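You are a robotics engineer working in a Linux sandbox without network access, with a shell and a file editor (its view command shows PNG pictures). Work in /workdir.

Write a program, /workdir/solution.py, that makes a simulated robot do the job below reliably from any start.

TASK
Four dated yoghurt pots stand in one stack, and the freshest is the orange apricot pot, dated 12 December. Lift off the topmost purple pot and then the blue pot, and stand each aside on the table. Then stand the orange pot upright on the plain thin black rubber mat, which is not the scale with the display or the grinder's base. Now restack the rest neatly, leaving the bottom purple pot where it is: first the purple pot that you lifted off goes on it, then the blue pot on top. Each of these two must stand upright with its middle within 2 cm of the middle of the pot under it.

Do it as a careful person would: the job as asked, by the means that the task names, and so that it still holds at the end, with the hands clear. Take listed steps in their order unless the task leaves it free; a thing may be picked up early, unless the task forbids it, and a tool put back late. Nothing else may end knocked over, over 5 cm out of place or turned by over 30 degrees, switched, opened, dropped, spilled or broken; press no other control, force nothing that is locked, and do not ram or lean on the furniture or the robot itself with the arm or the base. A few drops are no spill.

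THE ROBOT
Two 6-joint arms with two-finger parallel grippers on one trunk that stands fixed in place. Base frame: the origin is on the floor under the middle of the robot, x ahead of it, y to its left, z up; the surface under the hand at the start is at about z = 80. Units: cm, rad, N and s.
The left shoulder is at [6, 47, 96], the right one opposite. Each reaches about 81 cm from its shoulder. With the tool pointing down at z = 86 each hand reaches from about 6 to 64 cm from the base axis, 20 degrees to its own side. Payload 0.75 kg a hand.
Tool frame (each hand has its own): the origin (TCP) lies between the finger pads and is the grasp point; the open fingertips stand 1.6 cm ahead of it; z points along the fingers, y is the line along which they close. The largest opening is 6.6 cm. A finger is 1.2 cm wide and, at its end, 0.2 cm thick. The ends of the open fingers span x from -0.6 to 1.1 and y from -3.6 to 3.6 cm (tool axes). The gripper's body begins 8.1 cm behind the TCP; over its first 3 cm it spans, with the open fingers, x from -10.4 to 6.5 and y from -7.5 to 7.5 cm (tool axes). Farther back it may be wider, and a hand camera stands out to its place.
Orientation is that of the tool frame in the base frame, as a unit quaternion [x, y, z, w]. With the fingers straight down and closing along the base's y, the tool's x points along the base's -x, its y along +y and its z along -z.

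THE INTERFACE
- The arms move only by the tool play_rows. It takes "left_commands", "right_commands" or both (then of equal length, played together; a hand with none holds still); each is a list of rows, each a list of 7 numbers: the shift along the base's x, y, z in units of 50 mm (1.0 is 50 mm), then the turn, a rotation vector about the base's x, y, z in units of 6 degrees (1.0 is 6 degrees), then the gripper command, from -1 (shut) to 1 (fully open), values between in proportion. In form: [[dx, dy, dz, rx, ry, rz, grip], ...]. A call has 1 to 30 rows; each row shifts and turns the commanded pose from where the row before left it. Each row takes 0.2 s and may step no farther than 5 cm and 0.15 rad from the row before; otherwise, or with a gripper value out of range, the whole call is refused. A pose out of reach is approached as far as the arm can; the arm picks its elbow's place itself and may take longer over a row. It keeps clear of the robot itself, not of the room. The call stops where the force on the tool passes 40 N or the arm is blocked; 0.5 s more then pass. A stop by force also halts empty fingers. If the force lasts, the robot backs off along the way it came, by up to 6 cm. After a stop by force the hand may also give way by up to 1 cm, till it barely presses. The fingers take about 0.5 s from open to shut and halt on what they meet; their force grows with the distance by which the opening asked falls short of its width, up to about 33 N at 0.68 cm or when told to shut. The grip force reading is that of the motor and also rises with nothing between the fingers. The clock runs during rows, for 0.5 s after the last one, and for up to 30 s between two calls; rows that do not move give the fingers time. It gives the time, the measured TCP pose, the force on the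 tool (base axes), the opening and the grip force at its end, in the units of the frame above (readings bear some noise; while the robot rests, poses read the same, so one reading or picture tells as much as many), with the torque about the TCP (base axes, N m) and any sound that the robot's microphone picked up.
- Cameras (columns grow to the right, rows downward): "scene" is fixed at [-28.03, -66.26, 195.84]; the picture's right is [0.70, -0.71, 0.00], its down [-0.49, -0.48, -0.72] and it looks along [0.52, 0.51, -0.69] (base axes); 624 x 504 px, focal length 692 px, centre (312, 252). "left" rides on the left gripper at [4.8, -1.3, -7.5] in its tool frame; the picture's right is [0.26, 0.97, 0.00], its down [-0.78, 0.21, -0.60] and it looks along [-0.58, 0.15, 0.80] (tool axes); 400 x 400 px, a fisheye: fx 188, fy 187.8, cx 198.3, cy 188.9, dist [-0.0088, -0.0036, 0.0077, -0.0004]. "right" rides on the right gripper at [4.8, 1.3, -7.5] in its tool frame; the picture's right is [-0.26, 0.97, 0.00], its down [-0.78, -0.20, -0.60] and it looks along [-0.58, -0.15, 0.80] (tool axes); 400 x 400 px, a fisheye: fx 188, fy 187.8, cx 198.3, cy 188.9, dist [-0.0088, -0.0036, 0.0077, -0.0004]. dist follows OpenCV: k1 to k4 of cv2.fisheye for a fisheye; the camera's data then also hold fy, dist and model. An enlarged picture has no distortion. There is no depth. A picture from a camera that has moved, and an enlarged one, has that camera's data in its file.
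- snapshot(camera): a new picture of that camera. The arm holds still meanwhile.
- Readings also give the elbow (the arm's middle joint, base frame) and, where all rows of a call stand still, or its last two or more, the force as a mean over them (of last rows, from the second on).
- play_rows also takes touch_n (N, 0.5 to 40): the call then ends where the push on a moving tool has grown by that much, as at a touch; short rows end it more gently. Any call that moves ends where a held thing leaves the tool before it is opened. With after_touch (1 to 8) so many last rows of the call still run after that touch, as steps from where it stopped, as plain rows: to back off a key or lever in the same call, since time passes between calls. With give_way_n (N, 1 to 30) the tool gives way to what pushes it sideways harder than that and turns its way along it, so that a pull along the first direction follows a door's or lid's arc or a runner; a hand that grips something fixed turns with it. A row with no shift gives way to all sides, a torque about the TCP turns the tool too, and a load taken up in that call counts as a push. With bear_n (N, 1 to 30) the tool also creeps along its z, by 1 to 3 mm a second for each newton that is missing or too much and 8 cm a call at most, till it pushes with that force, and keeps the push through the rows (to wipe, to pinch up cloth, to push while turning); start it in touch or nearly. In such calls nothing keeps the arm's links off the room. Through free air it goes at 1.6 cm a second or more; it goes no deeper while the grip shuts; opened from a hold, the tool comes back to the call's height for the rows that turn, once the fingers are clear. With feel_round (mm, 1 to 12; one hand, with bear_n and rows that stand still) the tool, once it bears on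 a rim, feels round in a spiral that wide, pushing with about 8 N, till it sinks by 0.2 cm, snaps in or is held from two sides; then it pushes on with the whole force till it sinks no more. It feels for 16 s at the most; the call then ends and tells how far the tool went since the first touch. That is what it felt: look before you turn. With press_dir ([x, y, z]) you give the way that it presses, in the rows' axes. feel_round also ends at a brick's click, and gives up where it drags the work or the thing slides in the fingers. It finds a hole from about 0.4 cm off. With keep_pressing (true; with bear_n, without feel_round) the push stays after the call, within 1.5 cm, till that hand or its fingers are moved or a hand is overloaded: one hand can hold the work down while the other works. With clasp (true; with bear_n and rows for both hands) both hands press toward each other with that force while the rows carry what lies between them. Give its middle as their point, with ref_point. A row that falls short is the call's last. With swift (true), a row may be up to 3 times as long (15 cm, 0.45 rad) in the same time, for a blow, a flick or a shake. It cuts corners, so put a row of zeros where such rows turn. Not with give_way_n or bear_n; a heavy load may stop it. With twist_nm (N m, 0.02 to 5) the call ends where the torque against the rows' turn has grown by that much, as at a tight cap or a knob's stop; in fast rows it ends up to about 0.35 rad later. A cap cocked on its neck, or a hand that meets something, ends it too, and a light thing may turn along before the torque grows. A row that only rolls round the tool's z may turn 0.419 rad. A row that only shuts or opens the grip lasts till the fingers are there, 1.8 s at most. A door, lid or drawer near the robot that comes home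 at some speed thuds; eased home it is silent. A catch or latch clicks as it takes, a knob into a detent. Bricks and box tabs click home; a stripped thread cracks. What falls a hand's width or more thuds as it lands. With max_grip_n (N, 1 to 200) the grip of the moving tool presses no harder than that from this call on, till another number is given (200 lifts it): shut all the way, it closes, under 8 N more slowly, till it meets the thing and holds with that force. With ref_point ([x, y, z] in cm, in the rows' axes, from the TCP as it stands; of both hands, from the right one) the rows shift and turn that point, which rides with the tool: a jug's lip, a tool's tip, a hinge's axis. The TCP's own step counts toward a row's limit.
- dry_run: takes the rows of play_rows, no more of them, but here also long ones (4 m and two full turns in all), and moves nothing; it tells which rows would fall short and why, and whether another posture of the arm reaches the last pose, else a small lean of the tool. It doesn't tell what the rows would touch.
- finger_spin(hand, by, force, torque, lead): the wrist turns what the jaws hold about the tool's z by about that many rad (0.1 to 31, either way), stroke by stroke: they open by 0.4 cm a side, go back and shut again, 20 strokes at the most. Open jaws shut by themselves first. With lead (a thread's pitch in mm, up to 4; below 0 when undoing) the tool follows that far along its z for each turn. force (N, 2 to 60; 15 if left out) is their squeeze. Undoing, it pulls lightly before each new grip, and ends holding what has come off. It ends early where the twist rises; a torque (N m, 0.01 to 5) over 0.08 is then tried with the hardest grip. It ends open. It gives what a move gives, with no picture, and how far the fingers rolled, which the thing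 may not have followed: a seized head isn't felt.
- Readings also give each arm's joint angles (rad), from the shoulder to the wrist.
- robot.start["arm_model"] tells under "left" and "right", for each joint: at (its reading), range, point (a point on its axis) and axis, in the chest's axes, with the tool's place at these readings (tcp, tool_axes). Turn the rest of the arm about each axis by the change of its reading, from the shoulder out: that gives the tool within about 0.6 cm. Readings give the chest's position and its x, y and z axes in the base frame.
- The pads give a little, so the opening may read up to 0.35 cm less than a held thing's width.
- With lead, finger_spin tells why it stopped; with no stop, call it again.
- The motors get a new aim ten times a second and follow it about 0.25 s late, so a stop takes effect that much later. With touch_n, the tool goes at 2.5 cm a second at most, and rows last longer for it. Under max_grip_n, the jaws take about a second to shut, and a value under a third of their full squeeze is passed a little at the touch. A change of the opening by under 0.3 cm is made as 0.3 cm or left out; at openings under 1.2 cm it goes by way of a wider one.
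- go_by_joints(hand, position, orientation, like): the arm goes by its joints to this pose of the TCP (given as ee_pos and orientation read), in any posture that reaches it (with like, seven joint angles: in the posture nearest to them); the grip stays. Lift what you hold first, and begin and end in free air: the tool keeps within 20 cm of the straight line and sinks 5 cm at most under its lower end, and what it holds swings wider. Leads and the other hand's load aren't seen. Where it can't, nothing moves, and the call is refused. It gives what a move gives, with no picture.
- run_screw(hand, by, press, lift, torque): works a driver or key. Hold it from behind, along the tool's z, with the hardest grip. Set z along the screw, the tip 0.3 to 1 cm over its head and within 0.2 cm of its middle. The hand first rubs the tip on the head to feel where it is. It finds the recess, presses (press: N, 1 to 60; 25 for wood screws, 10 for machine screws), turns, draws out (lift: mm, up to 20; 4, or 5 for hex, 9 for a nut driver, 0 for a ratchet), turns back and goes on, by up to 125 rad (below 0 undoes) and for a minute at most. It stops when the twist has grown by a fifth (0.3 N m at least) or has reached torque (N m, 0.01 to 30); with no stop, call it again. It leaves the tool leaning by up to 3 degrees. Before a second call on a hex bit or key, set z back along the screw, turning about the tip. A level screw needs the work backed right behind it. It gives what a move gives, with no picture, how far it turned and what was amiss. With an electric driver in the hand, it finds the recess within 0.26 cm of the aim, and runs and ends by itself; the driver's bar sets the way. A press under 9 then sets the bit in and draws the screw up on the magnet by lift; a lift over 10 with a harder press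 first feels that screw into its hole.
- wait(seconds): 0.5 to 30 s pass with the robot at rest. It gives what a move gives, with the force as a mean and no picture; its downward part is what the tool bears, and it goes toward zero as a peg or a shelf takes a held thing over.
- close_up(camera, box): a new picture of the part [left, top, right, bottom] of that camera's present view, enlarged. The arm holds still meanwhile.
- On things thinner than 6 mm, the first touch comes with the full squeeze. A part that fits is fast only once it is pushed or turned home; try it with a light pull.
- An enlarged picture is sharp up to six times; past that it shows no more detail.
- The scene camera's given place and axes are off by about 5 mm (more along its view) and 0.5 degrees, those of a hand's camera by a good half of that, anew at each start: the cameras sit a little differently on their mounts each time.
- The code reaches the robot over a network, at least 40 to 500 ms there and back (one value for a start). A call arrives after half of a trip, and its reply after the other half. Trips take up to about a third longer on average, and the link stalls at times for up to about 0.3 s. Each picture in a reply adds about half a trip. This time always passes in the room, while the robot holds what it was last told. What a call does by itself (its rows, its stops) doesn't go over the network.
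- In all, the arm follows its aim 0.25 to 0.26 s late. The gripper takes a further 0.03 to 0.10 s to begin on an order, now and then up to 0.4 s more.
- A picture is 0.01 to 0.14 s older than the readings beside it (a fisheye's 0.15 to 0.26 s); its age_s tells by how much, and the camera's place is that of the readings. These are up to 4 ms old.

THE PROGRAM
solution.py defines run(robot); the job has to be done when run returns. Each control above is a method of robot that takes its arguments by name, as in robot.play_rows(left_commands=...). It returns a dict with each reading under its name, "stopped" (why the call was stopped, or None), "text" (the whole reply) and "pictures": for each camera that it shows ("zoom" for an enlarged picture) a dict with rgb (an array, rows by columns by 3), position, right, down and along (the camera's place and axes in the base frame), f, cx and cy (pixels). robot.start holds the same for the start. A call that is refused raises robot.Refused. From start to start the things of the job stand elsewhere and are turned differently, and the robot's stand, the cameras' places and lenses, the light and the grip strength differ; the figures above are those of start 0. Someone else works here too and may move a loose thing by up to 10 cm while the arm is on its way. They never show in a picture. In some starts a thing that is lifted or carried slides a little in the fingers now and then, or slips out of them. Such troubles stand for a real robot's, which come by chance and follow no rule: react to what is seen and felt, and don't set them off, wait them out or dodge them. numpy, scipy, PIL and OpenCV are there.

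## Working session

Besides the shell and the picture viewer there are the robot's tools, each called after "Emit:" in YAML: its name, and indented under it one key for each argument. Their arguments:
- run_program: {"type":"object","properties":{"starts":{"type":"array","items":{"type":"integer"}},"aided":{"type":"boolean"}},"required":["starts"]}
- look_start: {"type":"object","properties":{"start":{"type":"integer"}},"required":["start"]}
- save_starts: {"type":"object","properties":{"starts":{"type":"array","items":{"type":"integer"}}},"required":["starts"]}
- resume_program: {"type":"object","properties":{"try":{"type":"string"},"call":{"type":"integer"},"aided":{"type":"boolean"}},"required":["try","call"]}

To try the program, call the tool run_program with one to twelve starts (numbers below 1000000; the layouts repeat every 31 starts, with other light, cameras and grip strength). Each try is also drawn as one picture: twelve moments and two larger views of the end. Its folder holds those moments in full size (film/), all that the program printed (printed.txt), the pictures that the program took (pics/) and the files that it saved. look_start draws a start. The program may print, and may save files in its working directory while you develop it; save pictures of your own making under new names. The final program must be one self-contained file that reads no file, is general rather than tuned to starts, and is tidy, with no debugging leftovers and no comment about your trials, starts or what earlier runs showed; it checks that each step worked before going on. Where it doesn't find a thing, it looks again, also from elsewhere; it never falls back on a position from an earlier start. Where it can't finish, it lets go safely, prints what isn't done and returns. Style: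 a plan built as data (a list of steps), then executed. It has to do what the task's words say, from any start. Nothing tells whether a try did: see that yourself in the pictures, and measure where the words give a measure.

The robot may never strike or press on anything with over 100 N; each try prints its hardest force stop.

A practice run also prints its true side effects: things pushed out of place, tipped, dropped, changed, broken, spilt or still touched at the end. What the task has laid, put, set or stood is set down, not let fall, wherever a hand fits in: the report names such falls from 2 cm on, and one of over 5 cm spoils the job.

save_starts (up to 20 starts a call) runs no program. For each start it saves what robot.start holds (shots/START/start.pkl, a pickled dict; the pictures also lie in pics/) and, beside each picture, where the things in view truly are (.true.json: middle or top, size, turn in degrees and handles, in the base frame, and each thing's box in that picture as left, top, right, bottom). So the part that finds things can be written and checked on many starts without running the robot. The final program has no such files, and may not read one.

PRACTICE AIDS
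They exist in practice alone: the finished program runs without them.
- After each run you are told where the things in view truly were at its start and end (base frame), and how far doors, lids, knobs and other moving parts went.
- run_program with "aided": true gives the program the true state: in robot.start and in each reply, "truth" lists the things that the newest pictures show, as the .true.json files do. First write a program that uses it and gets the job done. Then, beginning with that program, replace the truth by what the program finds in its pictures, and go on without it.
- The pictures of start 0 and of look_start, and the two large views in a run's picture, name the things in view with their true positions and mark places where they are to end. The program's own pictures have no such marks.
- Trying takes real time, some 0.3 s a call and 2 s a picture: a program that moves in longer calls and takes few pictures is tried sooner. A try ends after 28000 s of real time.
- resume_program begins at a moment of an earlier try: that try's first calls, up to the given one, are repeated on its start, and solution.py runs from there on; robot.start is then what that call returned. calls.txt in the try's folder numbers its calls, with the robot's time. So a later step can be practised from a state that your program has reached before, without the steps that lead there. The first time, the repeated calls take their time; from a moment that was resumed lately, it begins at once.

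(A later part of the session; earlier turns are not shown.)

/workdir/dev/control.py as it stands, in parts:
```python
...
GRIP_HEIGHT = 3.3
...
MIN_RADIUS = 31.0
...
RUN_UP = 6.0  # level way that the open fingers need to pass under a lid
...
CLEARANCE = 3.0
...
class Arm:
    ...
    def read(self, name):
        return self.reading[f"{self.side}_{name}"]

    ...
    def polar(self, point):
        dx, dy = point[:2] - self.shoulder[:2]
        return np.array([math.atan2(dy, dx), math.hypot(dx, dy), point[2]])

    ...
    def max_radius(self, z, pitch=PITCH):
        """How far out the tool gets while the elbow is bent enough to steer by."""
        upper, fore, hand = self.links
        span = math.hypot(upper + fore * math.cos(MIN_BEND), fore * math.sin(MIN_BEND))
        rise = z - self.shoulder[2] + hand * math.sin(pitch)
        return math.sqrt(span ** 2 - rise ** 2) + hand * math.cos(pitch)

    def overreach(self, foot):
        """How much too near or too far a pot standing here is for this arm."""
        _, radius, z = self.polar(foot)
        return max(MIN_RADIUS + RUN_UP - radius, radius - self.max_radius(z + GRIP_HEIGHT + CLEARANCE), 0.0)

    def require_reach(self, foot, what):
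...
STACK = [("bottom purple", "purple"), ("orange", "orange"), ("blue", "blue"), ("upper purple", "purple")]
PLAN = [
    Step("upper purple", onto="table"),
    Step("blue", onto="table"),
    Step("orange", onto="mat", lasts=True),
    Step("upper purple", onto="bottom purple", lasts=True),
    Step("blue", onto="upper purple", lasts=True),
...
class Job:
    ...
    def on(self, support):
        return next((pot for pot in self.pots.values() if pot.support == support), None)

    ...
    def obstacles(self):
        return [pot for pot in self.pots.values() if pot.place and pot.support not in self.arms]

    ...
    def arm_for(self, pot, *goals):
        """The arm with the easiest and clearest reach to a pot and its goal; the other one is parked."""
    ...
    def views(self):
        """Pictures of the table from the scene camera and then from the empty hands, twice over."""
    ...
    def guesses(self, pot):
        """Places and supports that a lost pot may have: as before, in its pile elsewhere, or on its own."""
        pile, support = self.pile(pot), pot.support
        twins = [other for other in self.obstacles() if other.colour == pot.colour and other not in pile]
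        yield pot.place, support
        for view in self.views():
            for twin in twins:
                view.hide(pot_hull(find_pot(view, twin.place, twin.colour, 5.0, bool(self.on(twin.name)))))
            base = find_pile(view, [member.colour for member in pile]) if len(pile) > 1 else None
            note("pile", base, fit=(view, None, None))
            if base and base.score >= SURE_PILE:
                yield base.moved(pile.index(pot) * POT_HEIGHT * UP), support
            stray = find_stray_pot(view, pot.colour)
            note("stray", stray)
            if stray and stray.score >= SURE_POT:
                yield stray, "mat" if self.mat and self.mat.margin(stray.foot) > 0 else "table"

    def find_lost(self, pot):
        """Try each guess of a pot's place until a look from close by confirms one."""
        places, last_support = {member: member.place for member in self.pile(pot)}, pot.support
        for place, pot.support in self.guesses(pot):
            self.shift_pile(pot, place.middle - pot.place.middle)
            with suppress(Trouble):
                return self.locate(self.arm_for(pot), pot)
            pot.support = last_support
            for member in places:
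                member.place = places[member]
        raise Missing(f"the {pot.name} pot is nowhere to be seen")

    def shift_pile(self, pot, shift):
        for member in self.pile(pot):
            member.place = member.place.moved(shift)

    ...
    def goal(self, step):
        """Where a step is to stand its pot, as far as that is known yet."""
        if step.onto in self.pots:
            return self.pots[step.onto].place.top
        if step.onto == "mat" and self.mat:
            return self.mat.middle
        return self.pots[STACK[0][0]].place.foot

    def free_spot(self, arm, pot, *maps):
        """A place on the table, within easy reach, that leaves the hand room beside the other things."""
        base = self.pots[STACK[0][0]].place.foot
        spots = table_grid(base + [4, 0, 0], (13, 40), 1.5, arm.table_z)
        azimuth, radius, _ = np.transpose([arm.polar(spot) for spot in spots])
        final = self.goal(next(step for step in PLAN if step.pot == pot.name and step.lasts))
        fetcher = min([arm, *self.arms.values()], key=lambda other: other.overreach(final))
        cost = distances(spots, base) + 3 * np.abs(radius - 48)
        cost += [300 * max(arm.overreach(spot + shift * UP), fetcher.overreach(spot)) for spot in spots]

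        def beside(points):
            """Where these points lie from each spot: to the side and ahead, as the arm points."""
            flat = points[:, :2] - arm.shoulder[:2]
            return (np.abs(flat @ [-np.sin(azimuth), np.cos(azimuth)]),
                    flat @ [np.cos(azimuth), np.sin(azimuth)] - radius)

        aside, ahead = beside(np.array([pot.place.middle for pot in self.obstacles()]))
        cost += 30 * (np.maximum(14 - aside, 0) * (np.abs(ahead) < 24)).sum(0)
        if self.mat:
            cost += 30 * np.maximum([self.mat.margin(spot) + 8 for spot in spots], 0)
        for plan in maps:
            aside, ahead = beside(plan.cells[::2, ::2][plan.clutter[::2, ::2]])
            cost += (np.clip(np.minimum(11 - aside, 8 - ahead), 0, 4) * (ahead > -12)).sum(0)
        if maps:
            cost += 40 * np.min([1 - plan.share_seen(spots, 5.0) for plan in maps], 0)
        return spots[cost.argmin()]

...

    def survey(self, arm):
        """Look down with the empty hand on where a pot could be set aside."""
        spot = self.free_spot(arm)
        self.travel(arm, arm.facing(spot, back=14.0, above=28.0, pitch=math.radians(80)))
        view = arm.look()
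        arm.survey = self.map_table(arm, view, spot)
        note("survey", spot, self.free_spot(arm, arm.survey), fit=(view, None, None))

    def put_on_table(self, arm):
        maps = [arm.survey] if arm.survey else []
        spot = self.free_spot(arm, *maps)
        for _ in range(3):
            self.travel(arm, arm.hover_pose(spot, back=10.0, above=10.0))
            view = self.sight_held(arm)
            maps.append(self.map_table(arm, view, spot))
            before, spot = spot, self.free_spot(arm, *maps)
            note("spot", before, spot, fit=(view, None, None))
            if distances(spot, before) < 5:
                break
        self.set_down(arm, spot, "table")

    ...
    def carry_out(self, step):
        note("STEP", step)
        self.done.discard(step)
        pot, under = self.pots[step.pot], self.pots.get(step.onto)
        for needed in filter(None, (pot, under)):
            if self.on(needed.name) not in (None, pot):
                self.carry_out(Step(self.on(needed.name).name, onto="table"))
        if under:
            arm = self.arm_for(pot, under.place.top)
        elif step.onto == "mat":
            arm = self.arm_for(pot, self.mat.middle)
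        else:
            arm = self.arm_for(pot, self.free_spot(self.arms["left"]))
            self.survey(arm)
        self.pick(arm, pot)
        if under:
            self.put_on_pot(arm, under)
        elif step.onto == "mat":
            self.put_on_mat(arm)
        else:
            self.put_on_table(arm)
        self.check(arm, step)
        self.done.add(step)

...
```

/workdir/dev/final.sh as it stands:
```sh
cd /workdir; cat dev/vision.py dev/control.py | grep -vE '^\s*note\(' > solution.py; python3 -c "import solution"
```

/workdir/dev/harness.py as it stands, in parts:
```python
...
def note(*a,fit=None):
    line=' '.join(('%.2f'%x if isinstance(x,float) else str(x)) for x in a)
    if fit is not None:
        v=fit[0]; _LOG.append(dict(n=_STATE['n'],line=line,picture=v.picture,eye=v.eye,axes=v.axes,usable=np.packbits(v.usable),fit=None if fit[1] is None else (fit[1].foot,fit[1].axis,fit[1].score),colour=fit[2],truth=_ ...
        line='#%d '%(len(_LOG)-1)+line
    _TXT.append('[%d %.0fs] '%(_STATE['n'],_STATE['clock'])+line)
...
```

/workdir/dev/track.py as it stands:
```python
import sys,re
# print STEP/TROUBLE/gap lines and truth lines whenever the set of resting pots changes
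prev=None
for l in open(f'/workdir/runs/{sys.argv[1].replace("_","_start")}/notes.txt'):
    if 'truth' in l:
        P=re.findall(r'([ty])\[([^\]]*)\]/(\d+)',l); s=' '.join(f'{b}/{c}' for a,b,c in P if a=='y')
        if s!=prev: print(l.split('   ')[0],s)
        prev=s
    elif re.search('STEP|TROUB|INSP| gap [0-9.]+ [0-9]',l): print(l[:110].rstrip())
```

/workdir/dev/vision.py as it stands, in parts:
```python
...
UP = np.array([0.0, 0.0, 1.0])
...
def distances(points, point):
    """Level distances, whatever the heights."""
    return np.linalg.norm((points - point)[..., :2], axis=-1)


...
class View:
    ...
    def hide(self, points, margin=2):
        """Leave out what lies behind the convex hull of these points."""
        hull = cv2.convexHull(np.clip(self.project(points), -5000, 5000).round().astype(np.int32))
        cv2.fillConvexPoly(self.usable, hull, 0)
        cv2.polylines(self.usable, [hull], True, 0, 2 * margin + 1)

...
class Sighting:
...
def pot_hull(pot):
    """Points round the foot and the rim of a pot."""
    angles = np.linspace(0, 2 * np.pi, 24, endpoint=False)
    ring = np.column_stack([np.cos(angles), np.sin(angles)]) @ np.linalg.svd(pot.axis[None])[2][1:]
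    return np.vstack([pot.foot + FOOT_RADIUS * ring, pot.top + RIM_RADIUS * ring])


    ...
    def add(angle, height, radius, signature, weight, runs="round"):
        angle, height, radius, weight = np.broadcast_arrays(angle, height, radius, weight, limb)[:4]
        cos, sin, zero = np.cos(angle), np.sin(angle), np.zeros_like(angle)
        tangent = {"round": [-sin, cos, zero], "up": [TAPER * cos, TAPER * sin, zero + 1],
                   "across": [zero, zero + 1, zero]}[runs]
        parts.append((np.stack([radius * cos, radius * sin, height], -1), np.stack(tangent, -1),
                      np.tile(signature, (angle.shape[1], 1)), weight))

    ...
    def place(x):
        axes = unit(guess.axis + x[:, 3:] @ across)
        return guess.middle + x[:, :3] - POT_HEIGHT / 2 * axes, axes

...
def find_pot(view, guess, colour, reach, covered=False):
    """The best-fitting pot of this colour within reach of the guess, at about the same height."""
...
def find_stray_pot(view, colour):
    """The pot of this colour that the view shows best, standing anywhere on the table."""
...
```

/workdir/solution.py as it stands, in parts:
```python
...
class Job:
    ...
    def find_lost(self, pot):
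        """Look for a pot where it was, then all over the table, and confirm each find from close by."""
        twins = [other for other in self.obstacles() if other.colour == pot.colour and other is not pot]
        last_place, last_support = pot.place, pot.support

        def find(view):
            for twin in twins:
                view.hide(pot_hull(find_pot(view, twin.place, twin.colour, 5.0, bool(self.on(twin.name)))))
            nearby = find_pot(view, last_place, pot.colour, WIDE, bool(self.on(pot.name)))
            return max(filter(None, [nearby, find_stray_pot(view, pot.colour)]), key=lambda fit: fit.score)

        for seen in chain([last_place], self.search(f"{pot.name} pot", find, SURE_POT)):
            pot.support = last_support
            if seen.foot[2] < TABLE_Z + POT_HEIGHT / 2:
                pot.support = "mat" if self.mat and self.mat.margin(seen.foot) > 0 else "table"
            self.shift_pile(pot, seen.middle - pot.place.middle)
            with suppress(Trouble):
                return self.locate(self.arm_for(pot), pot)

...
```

```bash
cd /workdir && python3 - <<'E'
p='dev/control.py'; s=open(p).read()
def rep(a,b):
    global s
    assert s.count(a)==1,(s.count(a),a)
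    s=s.replace(a,b)
rep('''    def overreach(self, foot):
        """How much too near or too far a pot standing here is for this arm."""
        _, radius, z = self.polar(foot)
        return max(MIN_RADIUS + RUN_UP - radius, radius - self.max_radius(z + GRIP_HEIGHT + CLEARANCE), 0.0)
''','''    def overreach(self, foot, margin=0.0):
        """How much too near or too far a pot standing here is for this arm."""
        _, radius, z = self.polar(foot)
        nearest, farthest = MIN_RADIUS + RUN_UP, self.max_radius(z + GRIP_HEIGHT + CLEARANCE)
        return max(nearest + margin - radius, radius - farthest + margin, 0.0)
''')
rep('''        """Where a step is to stand its pot, as far as that is known yet."""
        if step.onto in self.pots:
            return self.pots[step.onto].place.top
        if step.onto == "mat" and self.mat:
            return self.mat.middle
        return self.pots[STACK[0][0]].place.foot
''','''        """Where a step is to stand its pot."""
        if step.onto == "table":
            return self.free_spot(self.arms["left"], self.pots[step.pot])
        return self.mat.middle if step.onto == "mat" else self.pots[step.onto].place.top
''')
rep('''        final = self.goal(next(step for step in PLAN if step.pot == pot.name and step.lasts))
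        fetcher = min([arm, *self.arms.values()], key=lambda other: other.overreach(final))
        cost = distances(spots, base) + 3 * np.abs(radius - 48)
        cost += [300 * max(arm.overreach(spot + shift * UP), fetcher.overreach(spot)) for spot in spots]
''','''        final = self.goal(next(step for step in PLAN if step.pot == pot.name and step.lasts)) if self.mat else base
        fetcher = min([arm, *self.arms.values()], key=lambda other: other.overreach(final, 2.0))
        cost = distances(spots, base) + 3 * np.abs(radius - 48)
        cost += [300 * max(arm.overreach(spot, 4.0), fetcher.overreach(spot, 4.0)) for spot in spots]
''')
rep('''    def survey(self, arm):
        """Look down with the empty hand on where a pot could be set aside."""
        spot = self.free_spot(arm)
''','''    def survey(self, arm, pot):
        """Look down with the empty hand on where a pot could be set aside."""
        spot = self.free_spot(arm, pot)
''')
rep('self.free_spot(arm, arm.survey)','self.free_spot(arm, pot, arm.survey)')
rep('''        maps = [arm.survey] if arm.survey else []
        spot = self.free_spot(arm, *maps)
''','''        pot, maps = self.on(arm.side), [arm.survey] if arm.survey else []
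        spot = self.free_spot(arm, pot, *maps)
''')
rep('before, spot = spot, self.free_spot(arm, *maps)','before, spot = spot, self.free_spot(arm, pot, *maps)')
rep('''        if under:
            arm = self.arm_for(pot, under.place.top)
        elif step.onto == "mat":
            arm = self.arm_for(pot, self.mat.middle)
        else:
            arm = self.arm_for(pot, self.free_spot(self.arms["left"]))
            self.survey(arm)
''','''        arm = self.arm_for(pot, self.goal(step))
        if step.onto == "table":
            self.survey(arm, pot)
''')
rep('''        for place, pot.support in self.guesses(pot):
''','''        for place, support in self.guesses(pot):
            pot.support = support
''')
rep('''        twins = [other for other in self.obstacles() if other.colour == pot.colour and other not in pile]
        yield pot.place, support
        for view in self.views():
            for twin in twins:
                view.hide(pot_hull(find_pot(view, twin.place, twin.colour, 5.0, bool(self.on(twin.name)))))
''','''        twins = [other for other in self.obstacles() if other.colour == pot.colour and other is not pot]
        yield pot.place, support
        for view in self.views():
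''')
rep('''            stray = find_stray_pot(view, pot.colour)
''','''            for twin in twins:
                view.hide(pot_hull(find_pot(view, twin.place, twin.colour, 5.0, bool(self.on(twin.name)))))
            stray = find_stray_pot(view, pot.colour)
''')
open(p,'w').write(s)
E
cat > dev/exp_shift.py <<'E'

# dev experiment: spoil the program's own belief of where things stand
_rng=np.random.default_rng()
def _kick(size):
    a=_rng.uniform(0,2*np.pi); return size*np.array([np.cos(a),np.sin(a),0])
_seen=set()
_carry=Job.carry_out
def _carry_out(self,step):
    if step not in _seen and step is not PLAN[0]:
        _seen.add(step)
        size=_rng.choice([10,10,10,18])
        what=_rng.choice(['pot','goal'])
        k=_kick(size)
        if what=='pot' or step.onto=='table': self.shift_pile(self.pots[step.pot],k)
        elif step.onto=='mat': self.mat.middle=self.mat.middle+k
        else: self.shift_pile(self.pots[step.onto],k)
        note('KICK',what,k)
    return _carry(self,step)
Job.carry_out=_carry_out
E
cat dev/vision.py dev/control.py dev/harness.py dev/exp_shift.py > solution.py; python3 -c "import solution"
```

```text
(no output)
```

Emit:
run_program:
  starts: [2,4,5,6,7,9,16,18]
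  aided: true

```text
start 2: the program ran to its end; ended at 330 s after 231 calls; force stops 0; side effects: none; picture: runs/017_start2/film.png
truly, at the start (base frame, cm): yoghurt pot middle [44.0, 5.0, 103.5], turned -90.0 degrees; wooden table top [64.9, 30.0, 80.0], turned -90.0 degrees; yoghurt pot middle [44.0, 5.0, 96.8], turned -90.0 degrees; yoghurt pot middle [44.0, 5.0, 90.1], turned -90.0 degrees; tamping mat middle [46.2, -11.4, 80.3], turned 13.0 degrees; yoghurt pot middle [44.0, 5.0, 83.4], turned -90.0 degrees; basket box lid middle [59.0, 46.1, 86.4], turned to -0.0 degrees (shut 0.0, open 150.0); sponge middle [57.0, -52.0, 81.6]; basket box middle [59.4, 46.4, 83.2], turned 132.0 degrees
truly, at the end (base frame, cm): yoghurt pot middle [44.2, 5.1, 90.1], turned -92.0 degrees; wooden table top [64.9, 30.0, 80.0], turned -90.0 degrees; yoghurt pot middle [44.3, 5.1, 96.8], turned -93.0 degrees; yoghurt pot middle [46.6, -11.0, 84.0], turned -102.0 degrees; tamping mat middle [46.2, -11.4, 80.3], turned 13.0 degrees; yoghurt pot middle [44.0, 5.0, 83.4], turned -90.0 degrees; basket box lid middle [59.0, 46.1, 86.4], turned to -0.0 degrees (shut 0.0, open 150.0); sponge middle [57.0, -52.0, 81.6]; basket box middle [59.4, 46.4, 83.2], turned 132.0 degrees
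truly, parts that move: basket box lid turns from 0 (shut) to 150 (open) degrees: -0 at the start, -0 to -0 on the way, -0 at the end; tamper box lid turns from 0 (shut) to 150 (open) degrees: -0 at the start, -0 to -0 on the way, -0 at the end; kitchen scale tare button slides from 0 (shut) to 2 (open) mm: -0 at the start, -0 to -0 on the way, -0 at the end
Trouble: the blue pot does not stand where it was

start 4: the program ran to its end; ended at 401 s after 237 calls; force stops 0; side effects: none; picture: runs/017_start4/film.png
truly, at the start (base frame, cm): yoghurt pot middle [44.0, 0.0, 103.5], turned -90.0 degrees; wooden table top [64.9, 25.0, 80.0], turned -90.0 degrees; yoghurt pot middle [44.0, 0.0, 96.8], turned -90.0 degrees; yoghurt pot middle [44.0, 0.0, 90.1], turned -90.0 degrees; tamping mat middle [44.3, -15.7, 80.3], turned 27.0 degrees; yoghurt pot middle [44.0, 0.0, 83.4], turned -90.0 degrees; basket box lid middle [59.0, 41.1, 86.4], turned to -0.0 degrees (shut 0.0, open 150.0); sponge middle [57.0, -57.0, 81.6]; espresso cup middle [52.5, 66.0, 82.8], turned 180.0 degrees; basket box middle [59.4, 41.4, 83.2], turned 132.0 degrees; kitchen scale middle [58.0, -41.0, 80.9], turned -90.0 degrees
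truly, at the end (base frame, cm): yoghurt pot middle [44.3, -0.2, 90.1], turned -90.0 degrees; wooden table top [64.9, 25.0, 80.0], turned -90.0 degrees; yoghurt pot middle [44.3, -0.2, 96.8], turned -90.0 degrees; yoghurt pot middle [44.5, -15.7, 84.0], turned -102.0 degrees; tamping mat middle [44.3, -15.7, 80.3], turned 27.0 degrees; yoghurt pot middle [44.0, 0.0, 83.4], turned -90.0 degrees; basket box lid middle [59.0, 41.1, 86.4], turned to -0.0 degrees (shut 0.0, open 150.0); sponge middle [57.0, -57.0, 81.6]; basket box middle [59.4, 41.4, 83.2], turned 132.0 degrees; kitchen scale middle [58.0, -41.0, 80.9], turned -90.0 degrees
truly, parts that move: basket box lid turns from 0 (shut) to 150 (open) degrees: -0 at the start, -0 to -0 on the way, -0 at the end; tamper box lid turns from 0 (shut) to 150 (open) degrees: -0 at the start, -0 to -0 on the way, -0 at the end
Trouble: the blue pot does not stand where it was

start 5: the program ran to its end; ended at 534 s after 346 calls; force stops 0; side effects: none; picture: runs/017_start5/film.png
truly, at the start (base frame, cm): yoghurt pot middle [44.0, 10.0, 103.5], turned -90.0 degrees; wooden table top [64.9, 35.0, 80.0], turned -90.0 degrees; yoghurt pot middle [44.0, 10.0, 96.8], turned -90.0 degrees; yoghurt pot middle [44.0, 10.0, 90.1], turned -90.0 degrees; tamping mat middle [47.6, -7.4, 80.3], turned -31.0 degrees; yoghurt pot middle [44.0, 10.0, 83.4], turned -90.0 degrees; basket box lid middle [59.0, 51.1, 86.4], turned to -0.0 degrees (shut 0.0, open 150.0); sponge middle [57.0, -47.0, 81.6]; basket box middle [59.4, 51.4, 83.2], turned 132.0 degrees
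truly, at the end (base frame, cm): yoghurt pot middle [44.0, 10.0, 90.1], turned -88.0 degrees; wooden table top [64.9, 35.0, 80.0], turned -90.0 degrees; yoghurt pot middle [43.8, 10.2, 96.8], turned -88.0 degrees; yoghurt pot middle [49.0, -6.6, 84.0], turned -104.0 degrees; tamping mat middle [47.6, -7.4, 80.3], turned -31.0 degrees; yoghurt pot middle [44.0, 10.0, 83.4], turned -90.0 degrees; basket box lid middle [59.0, 51.1, 86.4], turned to -0.0 degrees (shut 0.0, open 150.0); sponge middle [57.0, -47.0, 81.6]; basket box middle [59.4, 51.4, 83.2], turned 132.0 degrees
truly, parts that move: basket box lid turns from 0 (shut) to 150 (open) degrees: -0 at the start, -0 to -0 on the way, -0 at the end; tamper box lid turns from 0 (shut) to 150 (open) degrees: -0 at the start, -0 to -0 on the way, -0 at the end; kitchen scale tare button slides from 0 (shut) to 2 (open) mm: -0 at the start, -0 to -0 on the way, -0 at the end
Trouble: the bottom purple pot does not stand where it was
Trouble: the bottom purple pot does not stand where it was
Trouble: the blue pot does not stand where it was

start 6: the program ran to its end; ended at 496 s after 316 calls; force stops 0; side effects: none; picture: runs/017_start6/film.png
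truly, at the start (base frame, cm): yoghurt pot middle [44.0, 5.0, 103.5], turned -90.0 degrees; wooden table top [64.9, 30.0, 80.0], turned -90.0 degrees; yoghurt pot middle [44.0, 5.0, 96.8], turned -90.0 degrees; yoghurt pot middle [44.0, 5.0, 90.1], turned -90.0 degrees; tamping mat middle [47.9, -10.0, 80.3], turned 87.0 degrees; yoghurt pot middle [44.0, 5.0, 83.4], turned -90.0 degrees; basket box lid middle [59.0, 46.1, 86.4], turned to -0.0 degrees (shut 0.0, open 150.0); sponge middle [57.0, -52.0, 81.6]; basket box middle [59.4, 46.4, 83.2], turned 132.0 degrees
truly, at the end (base frame, cm): yoghurt pot middle [41.7, 7.5, 90.1], turned -88.0 degrees; wooden table top [64.9, 30.0, 80.0], turned -90.0 degrees; yoghurt pot middle [41.8, 7.5, 96.8], turned -90.0 degrees; yoghurt pot middle [48.2, -11.4, 84.0], turned -95.0 degrees; tamping mat middle [47.9, -10.0, 80.3], turned 87.0 degrees; yoghurt pot middle [41.7, 7.8, 83.4], turned -95.0 degrees; basket box lid middle [59.0, 46.1, 86.4], turned to -0.0 degrees (shut 0.0, open 150.0); sponge middle [57.0, -52.0, 81.6]; basket box middle [59.4, 46.4, 83.2], turned 132.0 degrees
truly, parts that move: basket box lid turns from 0 (shut) to 150 (open) degrees: -0 at the start, -0 to -0 on the way, -0 at the end; kitchen scale tare button slides from 0 (shut) to 2 (open) mm: -0 at the start, -0 to -0 on the way, -0 at the end; tamper box lid turns from 0 (shut) to 150 (open) degrees: -0 at the start, -0 to -0 on the way, -0 at the end
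Trouble: the hand does not see the mat

start 7: the program ran to its end; ended at 374 s after 224 calls; force stops 0; side effects: none; picture: runs/017_start7/film.png
truly, at the start (base frame, cm): yoghurt pot middle [44.0, 5.0, 103.5], turned -90.0 degrees; wooden table top [64.9, 30.0, 80.0], turned -90.0 degrees; yoghurt pot middle [44.0, 5.0, 96.8], turned -90.0 degrees; yoghurt pot middle [44.0, 5.0, 90.1], turned -90.0 degrees; tamping mat middle [43.5, -11.1, 80.3], turned -150.0 degrees; yoghurt pot middle [44.0, 5.0, 83.4], turned -90.0 degrees; basket box lid middle [59.0, 46.1, 86.4], turned to -0.0 degrees (shut 0.0, open 150.0); sponge middle [57.0, -52.0, 81.6]; basket box middle [59.4, 46.4, 83.2], turned 132.0 degrees
truly, at the end (base frame, cm): yoghurt pot middle [43.9, 4.8, 90.1], turned -89.0 degrees; wooden table top [64.9, 30.0, 80.0], turned -90.0 degrees; yoghurt pot middle [44.0, 4.8, 96.8], turned -91.0 degrees; yoghurt pot middle [44.2, -10.5, 84.0], turned -100.0 degrees; tamping mat middle [43.5, -11.1, 80.3], turned -150.0 degrees; yoghurt pot middle [44.0, 5.0, 83.4], turned -90.0 degrees; basket box lid middle [59.0, 46.1, 86.4], turned to -0.0 degrees (shut 0.0, open 150.0); sponge middle [57.0, -52.0, 81.6]; basket box middle [59.4, 46.4, 83.2], turned 132.0 degrees
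truly, parts that move: basket box lid turns from 0 (shut) to 150 (open) degrees: -0 at the start, -0 to -0 on the way, -0 at the end; tamper box lid turns from 0 (shut) to 150 (open) degrees: -0 at the start, -0 to -0 on the way, -0 at the end; kitchen scale tare button slides from 0 (shut) to 2 (open) mm: -0 at the start, -0 to -0 on the way, -0 at the end
Trouble: the orange pot does not stand where it was

start 9: the program ran to its end; ended at 432 s after 298 calls; force stops 0; side effects: none; picture: runs/017_start9/film.png
truly, at the start (base frame, cm): yoghurt pot middle [44.0, 5.0, 103.5], turned -90.0 degrees; wooden table top [64.9, 30.0, 80.0], turned -90.0 degrees; yoghurt pot middle [44.0, 5.0, 96.8], turned -90.0 degrees; yoghurt pot middle [44.0, 5.0, 90.1], turned -90.0 degrees; tamping mat middle [45.6, -14.6, 80.3], turned -79.0 degrees; yoghurt pot middle [44.0, 5.0, 83.4], turned -90.0 degrees; basket box lid middle [59.0, 46.1, 86.4], turned to -0.0 degrees (shut 0.0, open 150.0); sponge middle [57.0, -52.0, 81.6]; basket box middle [59.4, 46.4, 83.2], turned 132.0 degrees
truly, at the end (base frame, cm): yoghurt pot middle [44.2, 3.7, 90.1], turned -91.0 degrees; wooden table top [64.9, 30.0, 80.0], turned -90.0 degrees; yoghurt pot middle [44.2, 3.6, 96.8], turned -93.0 degrees; yoghurt pot middle [45.5, -14.2, 84.0], turned -97.0 degrees; tamping mat middle [45.6, -14.6, 80.3], turned -79.0 degrees; yoghurt pot middle [44.1, 3.8, 83.4], turned -91.0 degrees; basket box lid middle [59.0, 46.1, 86.4], turned to -0.0 degrees (shut 0.0, open 150.0); sponge middle [57.0, -52.0, 81.6]; basket box middle [59.4, 46.4, 83.2], turned 132.0 degrees
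truly, parts that move: basket box lid turns from 0 (shut) to 150 (open) degrees: -0 at the start, -0 to -0 on the way, -0 at the end; tamper box lid turns from 0 (shut) to 150 (open) degrees: -0 at the start, -0 to -0 on the way, -0 at the end; kitchen scale tare button slides from 0 (shut) to 2 (open) mm: -0 at the start, -0 to -0 on the way, -0 at the end
Trouble: the bottom purple pot does not stand where it was
Trouble: the blue pot does not stand where it was

start 16: the program ran to its end; ended at 350 s after 234 calls; force stops 0; side effects: none; picture: runs/017_start16/film.png
truly, at the start (base frame, cm): yoghurt pot middle [44.0, 10.0, 103.5], turned -90.0 degrees; wooden table top [64.9, 35.0, 80.0], turned -90.0 degrees; yoghurt pot middle [44.0, 10.0, 96.8], turned -90.0 degrees; yoghurt pot middle [44.0, 10.0, 90.1], turned -90.0 degrees; tamping mat middle [51.1, -3.6, 80.3], turned -11.0 degrees; yoghurt pot middle [44.0, 10.0, 83.4], turned -90.0 degrees; basket box lid middle [59.0, 51.1, 86.4], turned to -0.0 degrees (shut 0.0, open 150.0); sponge middle [57.0, -47.0, 81.6]; basket box middle [59.4, 51.4, 83.2], turned 132.0 degrees
truly, at the end (base frame, cm): yoghurt pot middle [44.1, 9.9, 90.1], turned -90.0 degrees; wooden table top [64.9, 35.0, 80.0], turned -90.0 degrees; yoghurt pot middle [44.2, 9.9, 96.8], turned -90.0 degrees; yoghurt pot middle [51.7, -2.8, 84.0], turned -106.0 degrees; tamping mat middle [51.1, -3.6, 80.3], turned -11.0 degrees; yoghurt pot middle [44.0, 10.0, 83.4], turned -90.0 degrees; basket box lid middle [59.0, 51.1, 86.4], turned to -0.0 degrees (shut 0.0, open 150.0); sponge middle [57.0, -47.0, 81.6]; basket box middle [59.4, 51.4, 83.2], turned 132.0 degrees
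truly, parts that move: basket box lid turns from 0 (shut) to 150 (open) degrees: -0 at the start, -0 to -0 on the way, -0 at the end; tamper box lid turns from 0 (shut) to 150 (open) degrees: -0 at the start, -0 to -0 on the way, -0 at the end
Trouble: the upper purple pot does not stand where it was

start 18: the program ran to its end; ended at 460 s after 271 calls; force stops 0; side effects: none; picture: runs/017_start18/film.png
truly, at the start (base frame, cm): yoghurt pot middle [44.0, 10.0, 103.5], turned -90.0 degrees; wooden table top [64.9, 35.0, 80.0], turned -90.0 degrees; yoghurt pot middle [44.0, 10.0, 96.8], turned -90.0 degrees; yoghurt pot middle [44.0, 10.0, 90.1], turned -90.0 degrees; tamping mat middle [47.0, -10.3, 80.3], turned -16.0 degrees; yoghurt pot middle [44.0, 10.0, 83.4], turned -90.0 degrees; kitchen scale tare button middle [49.4, -36.5, 81.9], slid to -0.0 (shut 0.0, open 0.2); basket box lid middle [59.0, 51.1, 86.4], turned to -0.0 degrees (shut 0.0, open 150.0); sponge middle [57.0, -47.0, 81.6]; basket box middle [59.4, 51.4, 83.2], turned 132.0 degrees
truly, at the end (base frame, cm): yoghurt pot middle [44.0, 10.0, 90.1], turned -92.0 degrees; wooden table top [64.9, 35.0, 80.0], turned -90.0 degrees; yoghurt pot middle [44.0, 9.9, 96.8], turned -92.0 degrees; yoghurt pot middle [47.4, -9.7, 84.0], turned -105.0 degrees; tamping mat middle [47.0, -10.3, 80.3], turned -15.0 degrees; yoghurt pot middle [44.0, 10.0, 83.4], turned -90.0 degrees; basket box lid middle [59.0, 51.1, 86.4], turned to -0.0 degrees (shut 0.0, open 150.0); sponge middle [57.0, -47.0, 81.6]; basket box middle [59.4, 51.4, 83.2], turned 132.0 degrees
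truly, parts that move: kitchen scale tare button slides from 0 (shut) to 2 (open) mm: -0 at the start, -0 to -0 on the way, -0 at the end; basket box lid turns from 0 (shut) to 150 (open) degrees: -0 at the start, -0 to -0 on the way, -0 at the end; tamper box lid turns from 0 (shut) to 150 (open) degrees: -0 at the start, -0 to -0 on the way, -0 at the end
Trouble: the bottom purple pot does not stand where it was
```

```bash
cd /workdir && python3 dev/track.py 017_6 | cut -c1-170 | head -30; for s in 6; do echo == $s; awk '/STEP Step\(pot=.orange/{f=1} f' runs/017_start$s/notes.txt | grep -vE "miss|down|held" | cut -c1-170 | sed -n 20,75p; done; grep KICK runs/017_start[69]/notes.txt
```

```text
[3 2s] 44.0,5.0,103.5/0 44.0,5.0,96.8/0 44.0,5.0,90.1/0 44.0,5.0,83.4/0
[12 18s] STEP Step(pot='upper purple', onto='table', lasts=False)
[29 43s] gap 5.58 10.50
[32 46s] 44.0,5.1,106.7/0 44.0,5.0,96.8/0 44.0,5.0,90.1/0 44.0,5.0,83.4/0
[35 52s] 44.0,5.0,96.8/0 37.9,26.6,93.5/2 44.0,5.0,90.1/0 44.0,5.0,83.4/0
[38 56s] 44.0,5.0,96.8/0 44.0,5.0,90.1/0 46.6,21.2,86.8/1 44.0,5.0,83.4/0
[48 64s] 44.0,5.0,96.8/0 44.0,5.0,90.1/0 46.8,21.0,83.4/0 44.0,5.0,83.4/0
[53 72s] 44.0,5.0,96.8/0 44.0,5.0,90.1/0 46.8,20.9,83.4/0 44.0,5.0,83.4/0
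[53 72s] STEP Step(pot='blue', onto='table', lasts=False)
[71 99s] gap 5.54 10.80
[74 102s] 44.0,5.0,100.2/0 44.0,5.0,90.1/0 46.8,20.9,83.4/0 44.0,5.0,83.4/0
[77 108s] 40.1,37.4,93.4/1 44.0,5.0,90.1/0 46.8,20.9,83.4/0 44.0,5.0,83.4/0
[80 113s] 44.0,5.0,90.1/0 49.9,34.9,87.1/2 46.8,20.9,83.4/0 44.0,5.0,83.4/0
[89 120s] 44.0,5.0,90.1/0 46.8,20.9,83.4/0 49.9,34.9,83.4/0 44.0,5.0,83.4/0
[94 127s] STEP Step(pot='orange', onto='mat', lasts=True)
[108 148s] gap 5.58 11.60
[111 150s] 44.3,5.2,93.4/1 46.8,20.9,83.4/0 49.9,34.9,83.4/0 44.0,5.0,83.4/0
[113 154s] 25.4,-4.2,95.4/2 46.8,20.9,83.4/0 49.9,34.9,83.4/0 44.0,5.0,83.4/0
[115 162s] 41.6,46.7,109.6/3 46.8,20.9,83.4/0 49.9,34.9,83.4/0 44.0,5.0,83.4/0
[118 167s] 41.6,46.7,108.7/1 46.8,20.9,83.4/0 49.9,34.9,83.4/0 44.0,5.0,83.4/0
[120 173s] 39.1,0.4,95.2/1 46.8,20.9,83.4/0 49.9,34.9,83.4/0 44.0,5.0,83.4/0
[124 185s] 41.6,46.6,108.7/1 46.8,20.9,83.4/0 49.9,34.9,83.4/0 44.0,5.0,83.4/0
[127 190s] 41.5,46.7,108.6/1 46.8,20.9,83.4/0 49.9,34.9,83.4/0 44.0,5.0,83.4/0
[129 197s] 42.5,-4.5,101.1/1 46.8,20.9,83.4/0 49.9,34.9,83.4/0 44.0,5.0,83.4/0
[133 209s] 41.6,46.8,108.7/1 46.8,20.9,83.4/0 49.9,34.9,83.4/0 44.0,5.0,83.4/0
[136 214s] 41.6,46.6,108.7/2 46.8,20.9,83.4/0 49.9,34.9,83.4/0 44.0,5.0,83.4/0
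[138 219s] 35.5,5.6,99.7/1 46.8,20.9,83.4/0 49.9,34.9,83.4/0 44.0,5.0,83.4/0
[142 230s] 41.6,46.8,108.7/2 46.8,20.9,83.4/0 49.9,34.9,83.4/0 44.0,5.0,83.4/0
[145 234s] 41.5,46.8,108.6/1 46.8,20.9,83.4/0 49.9,34.9,83.4/0 44.0,5.0,83.4/0
[145 234s] TROUBLE the hand does not see the mat
== 6
[107 145s] #37 sight 1.60 orange d [-0.04  0.05  0.02] at [44.83  5.75 86.14] lean [ 0.55 -0.18] 0.64
[108 148s] gap 5.58 11.60
[109 150s]   glide left to [-0.82 56.6  92.87  0.59  0.01] lead [ 0.05  4.9  -1.63 -0.39] err [-0.08 -0.25 -1.32  1.64  0.  ]
[110 150s]   glide left to [-0.82 56.6  92.87  0.59  0.01] lead [ 0.02  5.11 -1.8  -0.34] err [ 0.05 -0.05 -0.18  0.19 -0.21]
[111 150s]    truth t[47.9,-10.0,80.3]/0 y[44.3,5.2,93.4]/1 y[46.8,20.9,83.4]/0 y[49.9,34.9,83.4]/0 y[44.0,5.0,83.4]/0
[112 154s]   glide left to [-1.19 54.68 94.88  0.58  0.  ] lead [-0.15  4.8  -0.47 -0.43] err [-0.07 -0.25 -0.19  0.33 -0.39]
[113 154s]    truth t[47.9,-10.0,80.3]/0 y[25.4,-4.2,95.4]/2 y[46.8,20.9,83.4]/0 y[49.9,34.9,83.4]/0 y[44.0,5.0,83.4]/0
[113 154s] #40 mat [ 43.61 -11.59  80.89] 0.24 was [ 31.5  -16.85  79.47]
[114 162s]   glide left to [  0.    36.   108.     0.59   0.  ] lead [-0.01  2.9  -0.61  0.85] err [ 0.01 -0.11  0.83 -1.74  0.38]
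[115 162s]    truth t[47.9,-10.0,80.3]/0 y[41.6,46.7,109.6]/3 y[46.8,20.9,83.4]/0 y[49.9,34.9,83.4]/0 y[44.0,5.0,83.4]/0
[115 162s] #41 search mat Mat(middle=array([47.74, -8.97, 79.95]), yaw=np.float64(1.5194960413361454), score=0.2316367935207535)
[116 164s]   glide left to [  0.    36.   108.     0.59   0.  ] lead [-0.34  0.07 -0.85  0.91] err [ 0.12 -0.12  0.16 -0.31  0.03]
[117 167s]   glide right to [  0.85  32.   116.     1.     0.  ] lead [ 0.23  2.14 -0.07 -0.51] err [-0.02  0.02  0.   -0.2   0.1 ]
[118 167s]    truth t[47.9,-10.0,80.3]/0 y[41.6,46.7,108.7]/1 y[46.8,20.9,83.4]/0 y[49.9,34.9,83.4]/0 y[44.0,5.0,83.4]/0
[118 167s] #42 search mat Mat(middle=array([ 48.26, -10.16,  79.46]), yaw=np.float64(1.509024697197653), score=0.9657877683639526)
[119 173s]   glide left to [-0.93 57.02 94.85  0.59  0.  ] lead [-0.41  0.78 -1.62 -0.31] err [ 0.15  0.05 -0.32  0.27 -0.24]
[120 173s]    truth t[47.9,-10.0,80.3]/0 y[39.1,0.4,95.2]/1 y[46.8,20.9,83.4]/0 y[49.9,34.9,83.4]/0 y[44.0,5.0,83.4]/0
[120 173s] #44 mat [49.43 -9.38 79.87] 0.57 was [ 48.26 -10.16  79.46]
[121 181s]   glide left to [  0.    36.   108.     0.59   0.  ] lead [ 0.35  2.64 -0.8   0.94] err [-0.13 -0.06  0.01 -0.06  0.05]
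[122 184s]   glide right to [ -0.    24.05 115.83   1.58   0.  ] lead [-0.6  -0.23 -1.67  0.57] err [ 0.09 -0.03 -0.02 -0.    0.08]
[124 185s]    truth t[47.9,-10.0,80.3]/0 y[41.6,46.6,108.7]/1 y[46.8,20.9,83.4]/0 y[49.9,34.9,83.4]/0 y[44.0,5.0,83.4]/0
[124 185s] #45 search mat Mat(middle=array([47.77, -9.01, 79.93]), yaw=np.float64(1.523494466910941), score=0.3000698101325432)
[125 186s]   glide left to [  0.    36.   108.     0.59   0.  ] lead [ 0.32  0.29 -1.38  0.67] err [ 0.01 -0.19 -0.13  0.2  -0.02]
[126 190s]   glide right to [  0.85  32.   116.     1.     0.  ] lead [ 0.48  2.33  0.2  -0.88] err [-0.08  0.    0.01  0.16 -0.07]
[127 190s]    truth t[47.9,-10.0,80.3]/0 y[41.5,46.7,108.6]/1 y[46.8,20.9,83.4]/0 y[49.9,34.9,83.4]/0 y[44.0,5.0,83.4]/0
[127 190s] #46 search mat Mat(middle=array([ 48.21, -10.23,  79.38]), yaw=np.float64(1.5072630945434127), score=0.948112428188324)
[128 197s]   glide left to [ -0.94  63.04 100.8    0.59   0.  ] lead [-0.35  0.58 -1.81 -0.48] err [-0.04 -0.05 -0.3   0.38  0.14]
[129 197s]    truth t[47.9,-10.0,80.3]/0 y[42.5,-4.5,101.1]/1 y[46.8,20.9,83.4]/0 y[49.9,34.9,83.4]/0 y[44.0,5.0,83.4]/0
[129 197s] #48 mat [ 49.35 -10.03  79.42] 0.00 was [ 48.21 -10.23  79.38]
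[130 204s]   glide left to [  0.    36.   108.     0.59   0.  ] lead [ 0.13  2.86 -0.26  0.27] err [ 0.07  0.04  0.06  0.2  -0.12]
[131 208s]   glide right to [ -0.    24.05 115.83   1.58   0.  ] lead [-0.14 -0.24 -1.4   0.29] err [-0.11 -0.03  0.08  0.   -0.06]
[133 209s]    truth t[47.9,-10.0,80.3]/0 y[41.6,46.8,108.7]/1 y[46.8,20.9,83.4]/0 y[49.9,34.9,83.4]/0 y[44.0,5.0,83.4]/0
[133 209s] #49 search mat Mat(middle=array([47.75, -9.  , 79.94]), yaw=np.float64(1.5226139972731019), score=0.3414378099406594)
[134 210s]   glide left to [  0.    36.   108.     0.59   0.  ] lead [-0.07  2.7  -0.49 -0.49] err [-0.1  -0.06 -0.05  0.05 -0.08]
[135 214s]   glide right to [  0.85  32.   116.     1.     0.  ] lead [ 0.28  2.    0.1  -0.53] err [ 0.06 -0.02  0.1  -0.32 -0.  ]
[136 214s]    truth t[47.9,-10.0,80.3]/0 y[41.6,46.6,108.7]/2 y[46.8,20.9,83.4]/0 y[49.9,34.9,83.4]/0 y[44.0,5.0,83.4]/0
[136 214s] #50 search mat Mat(middle=array([48.23, -9.97, 79.57]), yaw=np.float64(1.5065815421029762), score=0.9674646854400635)
[137 219s]   glide left to [-0.93 50.85 98.95  0.6   0.  ] lead [-0.36  0.01 -2.22 -0.7 ] err [ 0.15 -0.15  0.08  0.03 -0.11]
[138 219s]    truth t[47.9,-10.0,80.3]/0 y[35.5,5.6,99.7]/1 y[46.8,20.9,83.4]/0 y[49.9,34.9,83.4]/0 y[44.0,5.0,83.4]/0
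[138 219s] #52 mat [ 50.35 -12.16  78.4 ] 0.38 was [48.23 -9.97 79.57]
[139 225s]   glide left to [  0.    36.   108.     0.59   0.  ] lead [-0.09  2.58 -0.56  0.49] err [ 0.08  0.    0.05 -0.16  0.4 ]
[140 229s]   glide right to [ -0.    24.05 115.83   1.58   0.  ] lead [-0.8  -0.11 -1.39  0.81] err [ 0.16  0.13 -0.03 -0.23  0.13]
[142 230s]    truth t[47.9,-10.0,80.3]/0 y[41.6,46.8,108.7]/2 y[46.8,20.9,83.4]/0 y[49.9,34.9,83.4]/0 y[44.0,5.0,83.4]/0
[142 230s] #53 search mat Mat(middle=array([47.73, -8.94, 79.96]), yaw=np.float64(1.5201459844292378), score=0.3297501069458236)
[143 231s]   glide left to [  0.    36.   108.     0.59   0.  ] lead [-0.41  2.22 -0.99  0.21] err [ 0.02 -0.15 -0.11  0.2  -0.17]
[144 234s]   glide right to [  0.85  32.   116.     1.     0.  ] lead [ 0.32  2.38  0.28 -0.63] err [-0.01  0.08 -0.06  0.17  0.1 ]
[145 234s]    truth t[47.9,-10.0,80.3]/0 y[41.5,46.8,108.6]/1 y[46.8,20.9,83.4]/0 y[49.9,34.9,83.4]/0 y[44.0,5.0,83.4]/0
[145 234s] #54 search mat Mat(middle=array([48.13, -9.92, 79.49]), yaw=np.float64(1.5121982704670576), score=0.9457137584686279)
[145 234s] TROUBLE the hand does not see the mat
[146 234s]    truth t[47.9,-10.0,80.3]/0 y[41.5,46.8,108.6]/1 y[46.8,20.9,83.4]/0 y[49.9,34.9,83.4]/0 y[44.0,5.0,83.4]/0
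[147 241s]   glide left to [-1.07 50.78 92.8   0.6   0.  ] lead [-0.4   0.67 -1.8  -0.05] err [-0.01  0.19 -0.07 -0.23 -0.02]
[148 241s]    truth t[47.9,-10.0,80.3]/0 y[29.5,1.5,93.4]/2 y[46.8,20.9,83.4]/0 y[49.9,34.9,83.4]/0 y[44.0,5.0,83.4]/0
[148 241s] #57 spot [35.36 -6.27 79.42] [50.36 46.23 79.42]
[149 248s]   glide left to [-0.02 34.31 92.84  0.6   0.  ] lead [ 0.39  2.82 -0.22  0.07] err [-0.17  0.12  0.06 -0.12 -0.22]
[150 248s]    truth t[47.9,-10.0,80.3]/0 y[40.1,45.8,93.6]/1 y[46.8,20.9,83.4]/0 y[49.9,34.9,83.4]/0 y[44.0,5.0,83.4]/0
[150 248s] #59 spot [50.36 46.23 79.42] [50.36 46.23 79.42]
runs/017_start6/notes.txt:[53 72s] KICK pot [-7.96 -6.06  0.  ]
runs/017_start6/notes.txt:[94 127s] KICK goal [-16.69  -6.75   0.  ]
runs/017_start6/notes.txt:[225 365s] KICK pot [4.36 9.   0.  ]
runs/017_start6/notes.txt:[266 420s] KICK pot [7.62 6.48 0.  ]
runs/017_start9/notes.txt:[43 52s] KICK goal [ 8.68 -4.97  0.  ]
runs/017_start9/notes.txt:[88 111s] KICK goal [-8.96 15.61  0.  ]
runs/017_start9/notes.txt:[132 180s] KICK goal [  8.19 -16.03   0.  ]
runs/017_start9/notes.txt:[221 312s] KICK pot [-10.04  14.94   0.  ]
```

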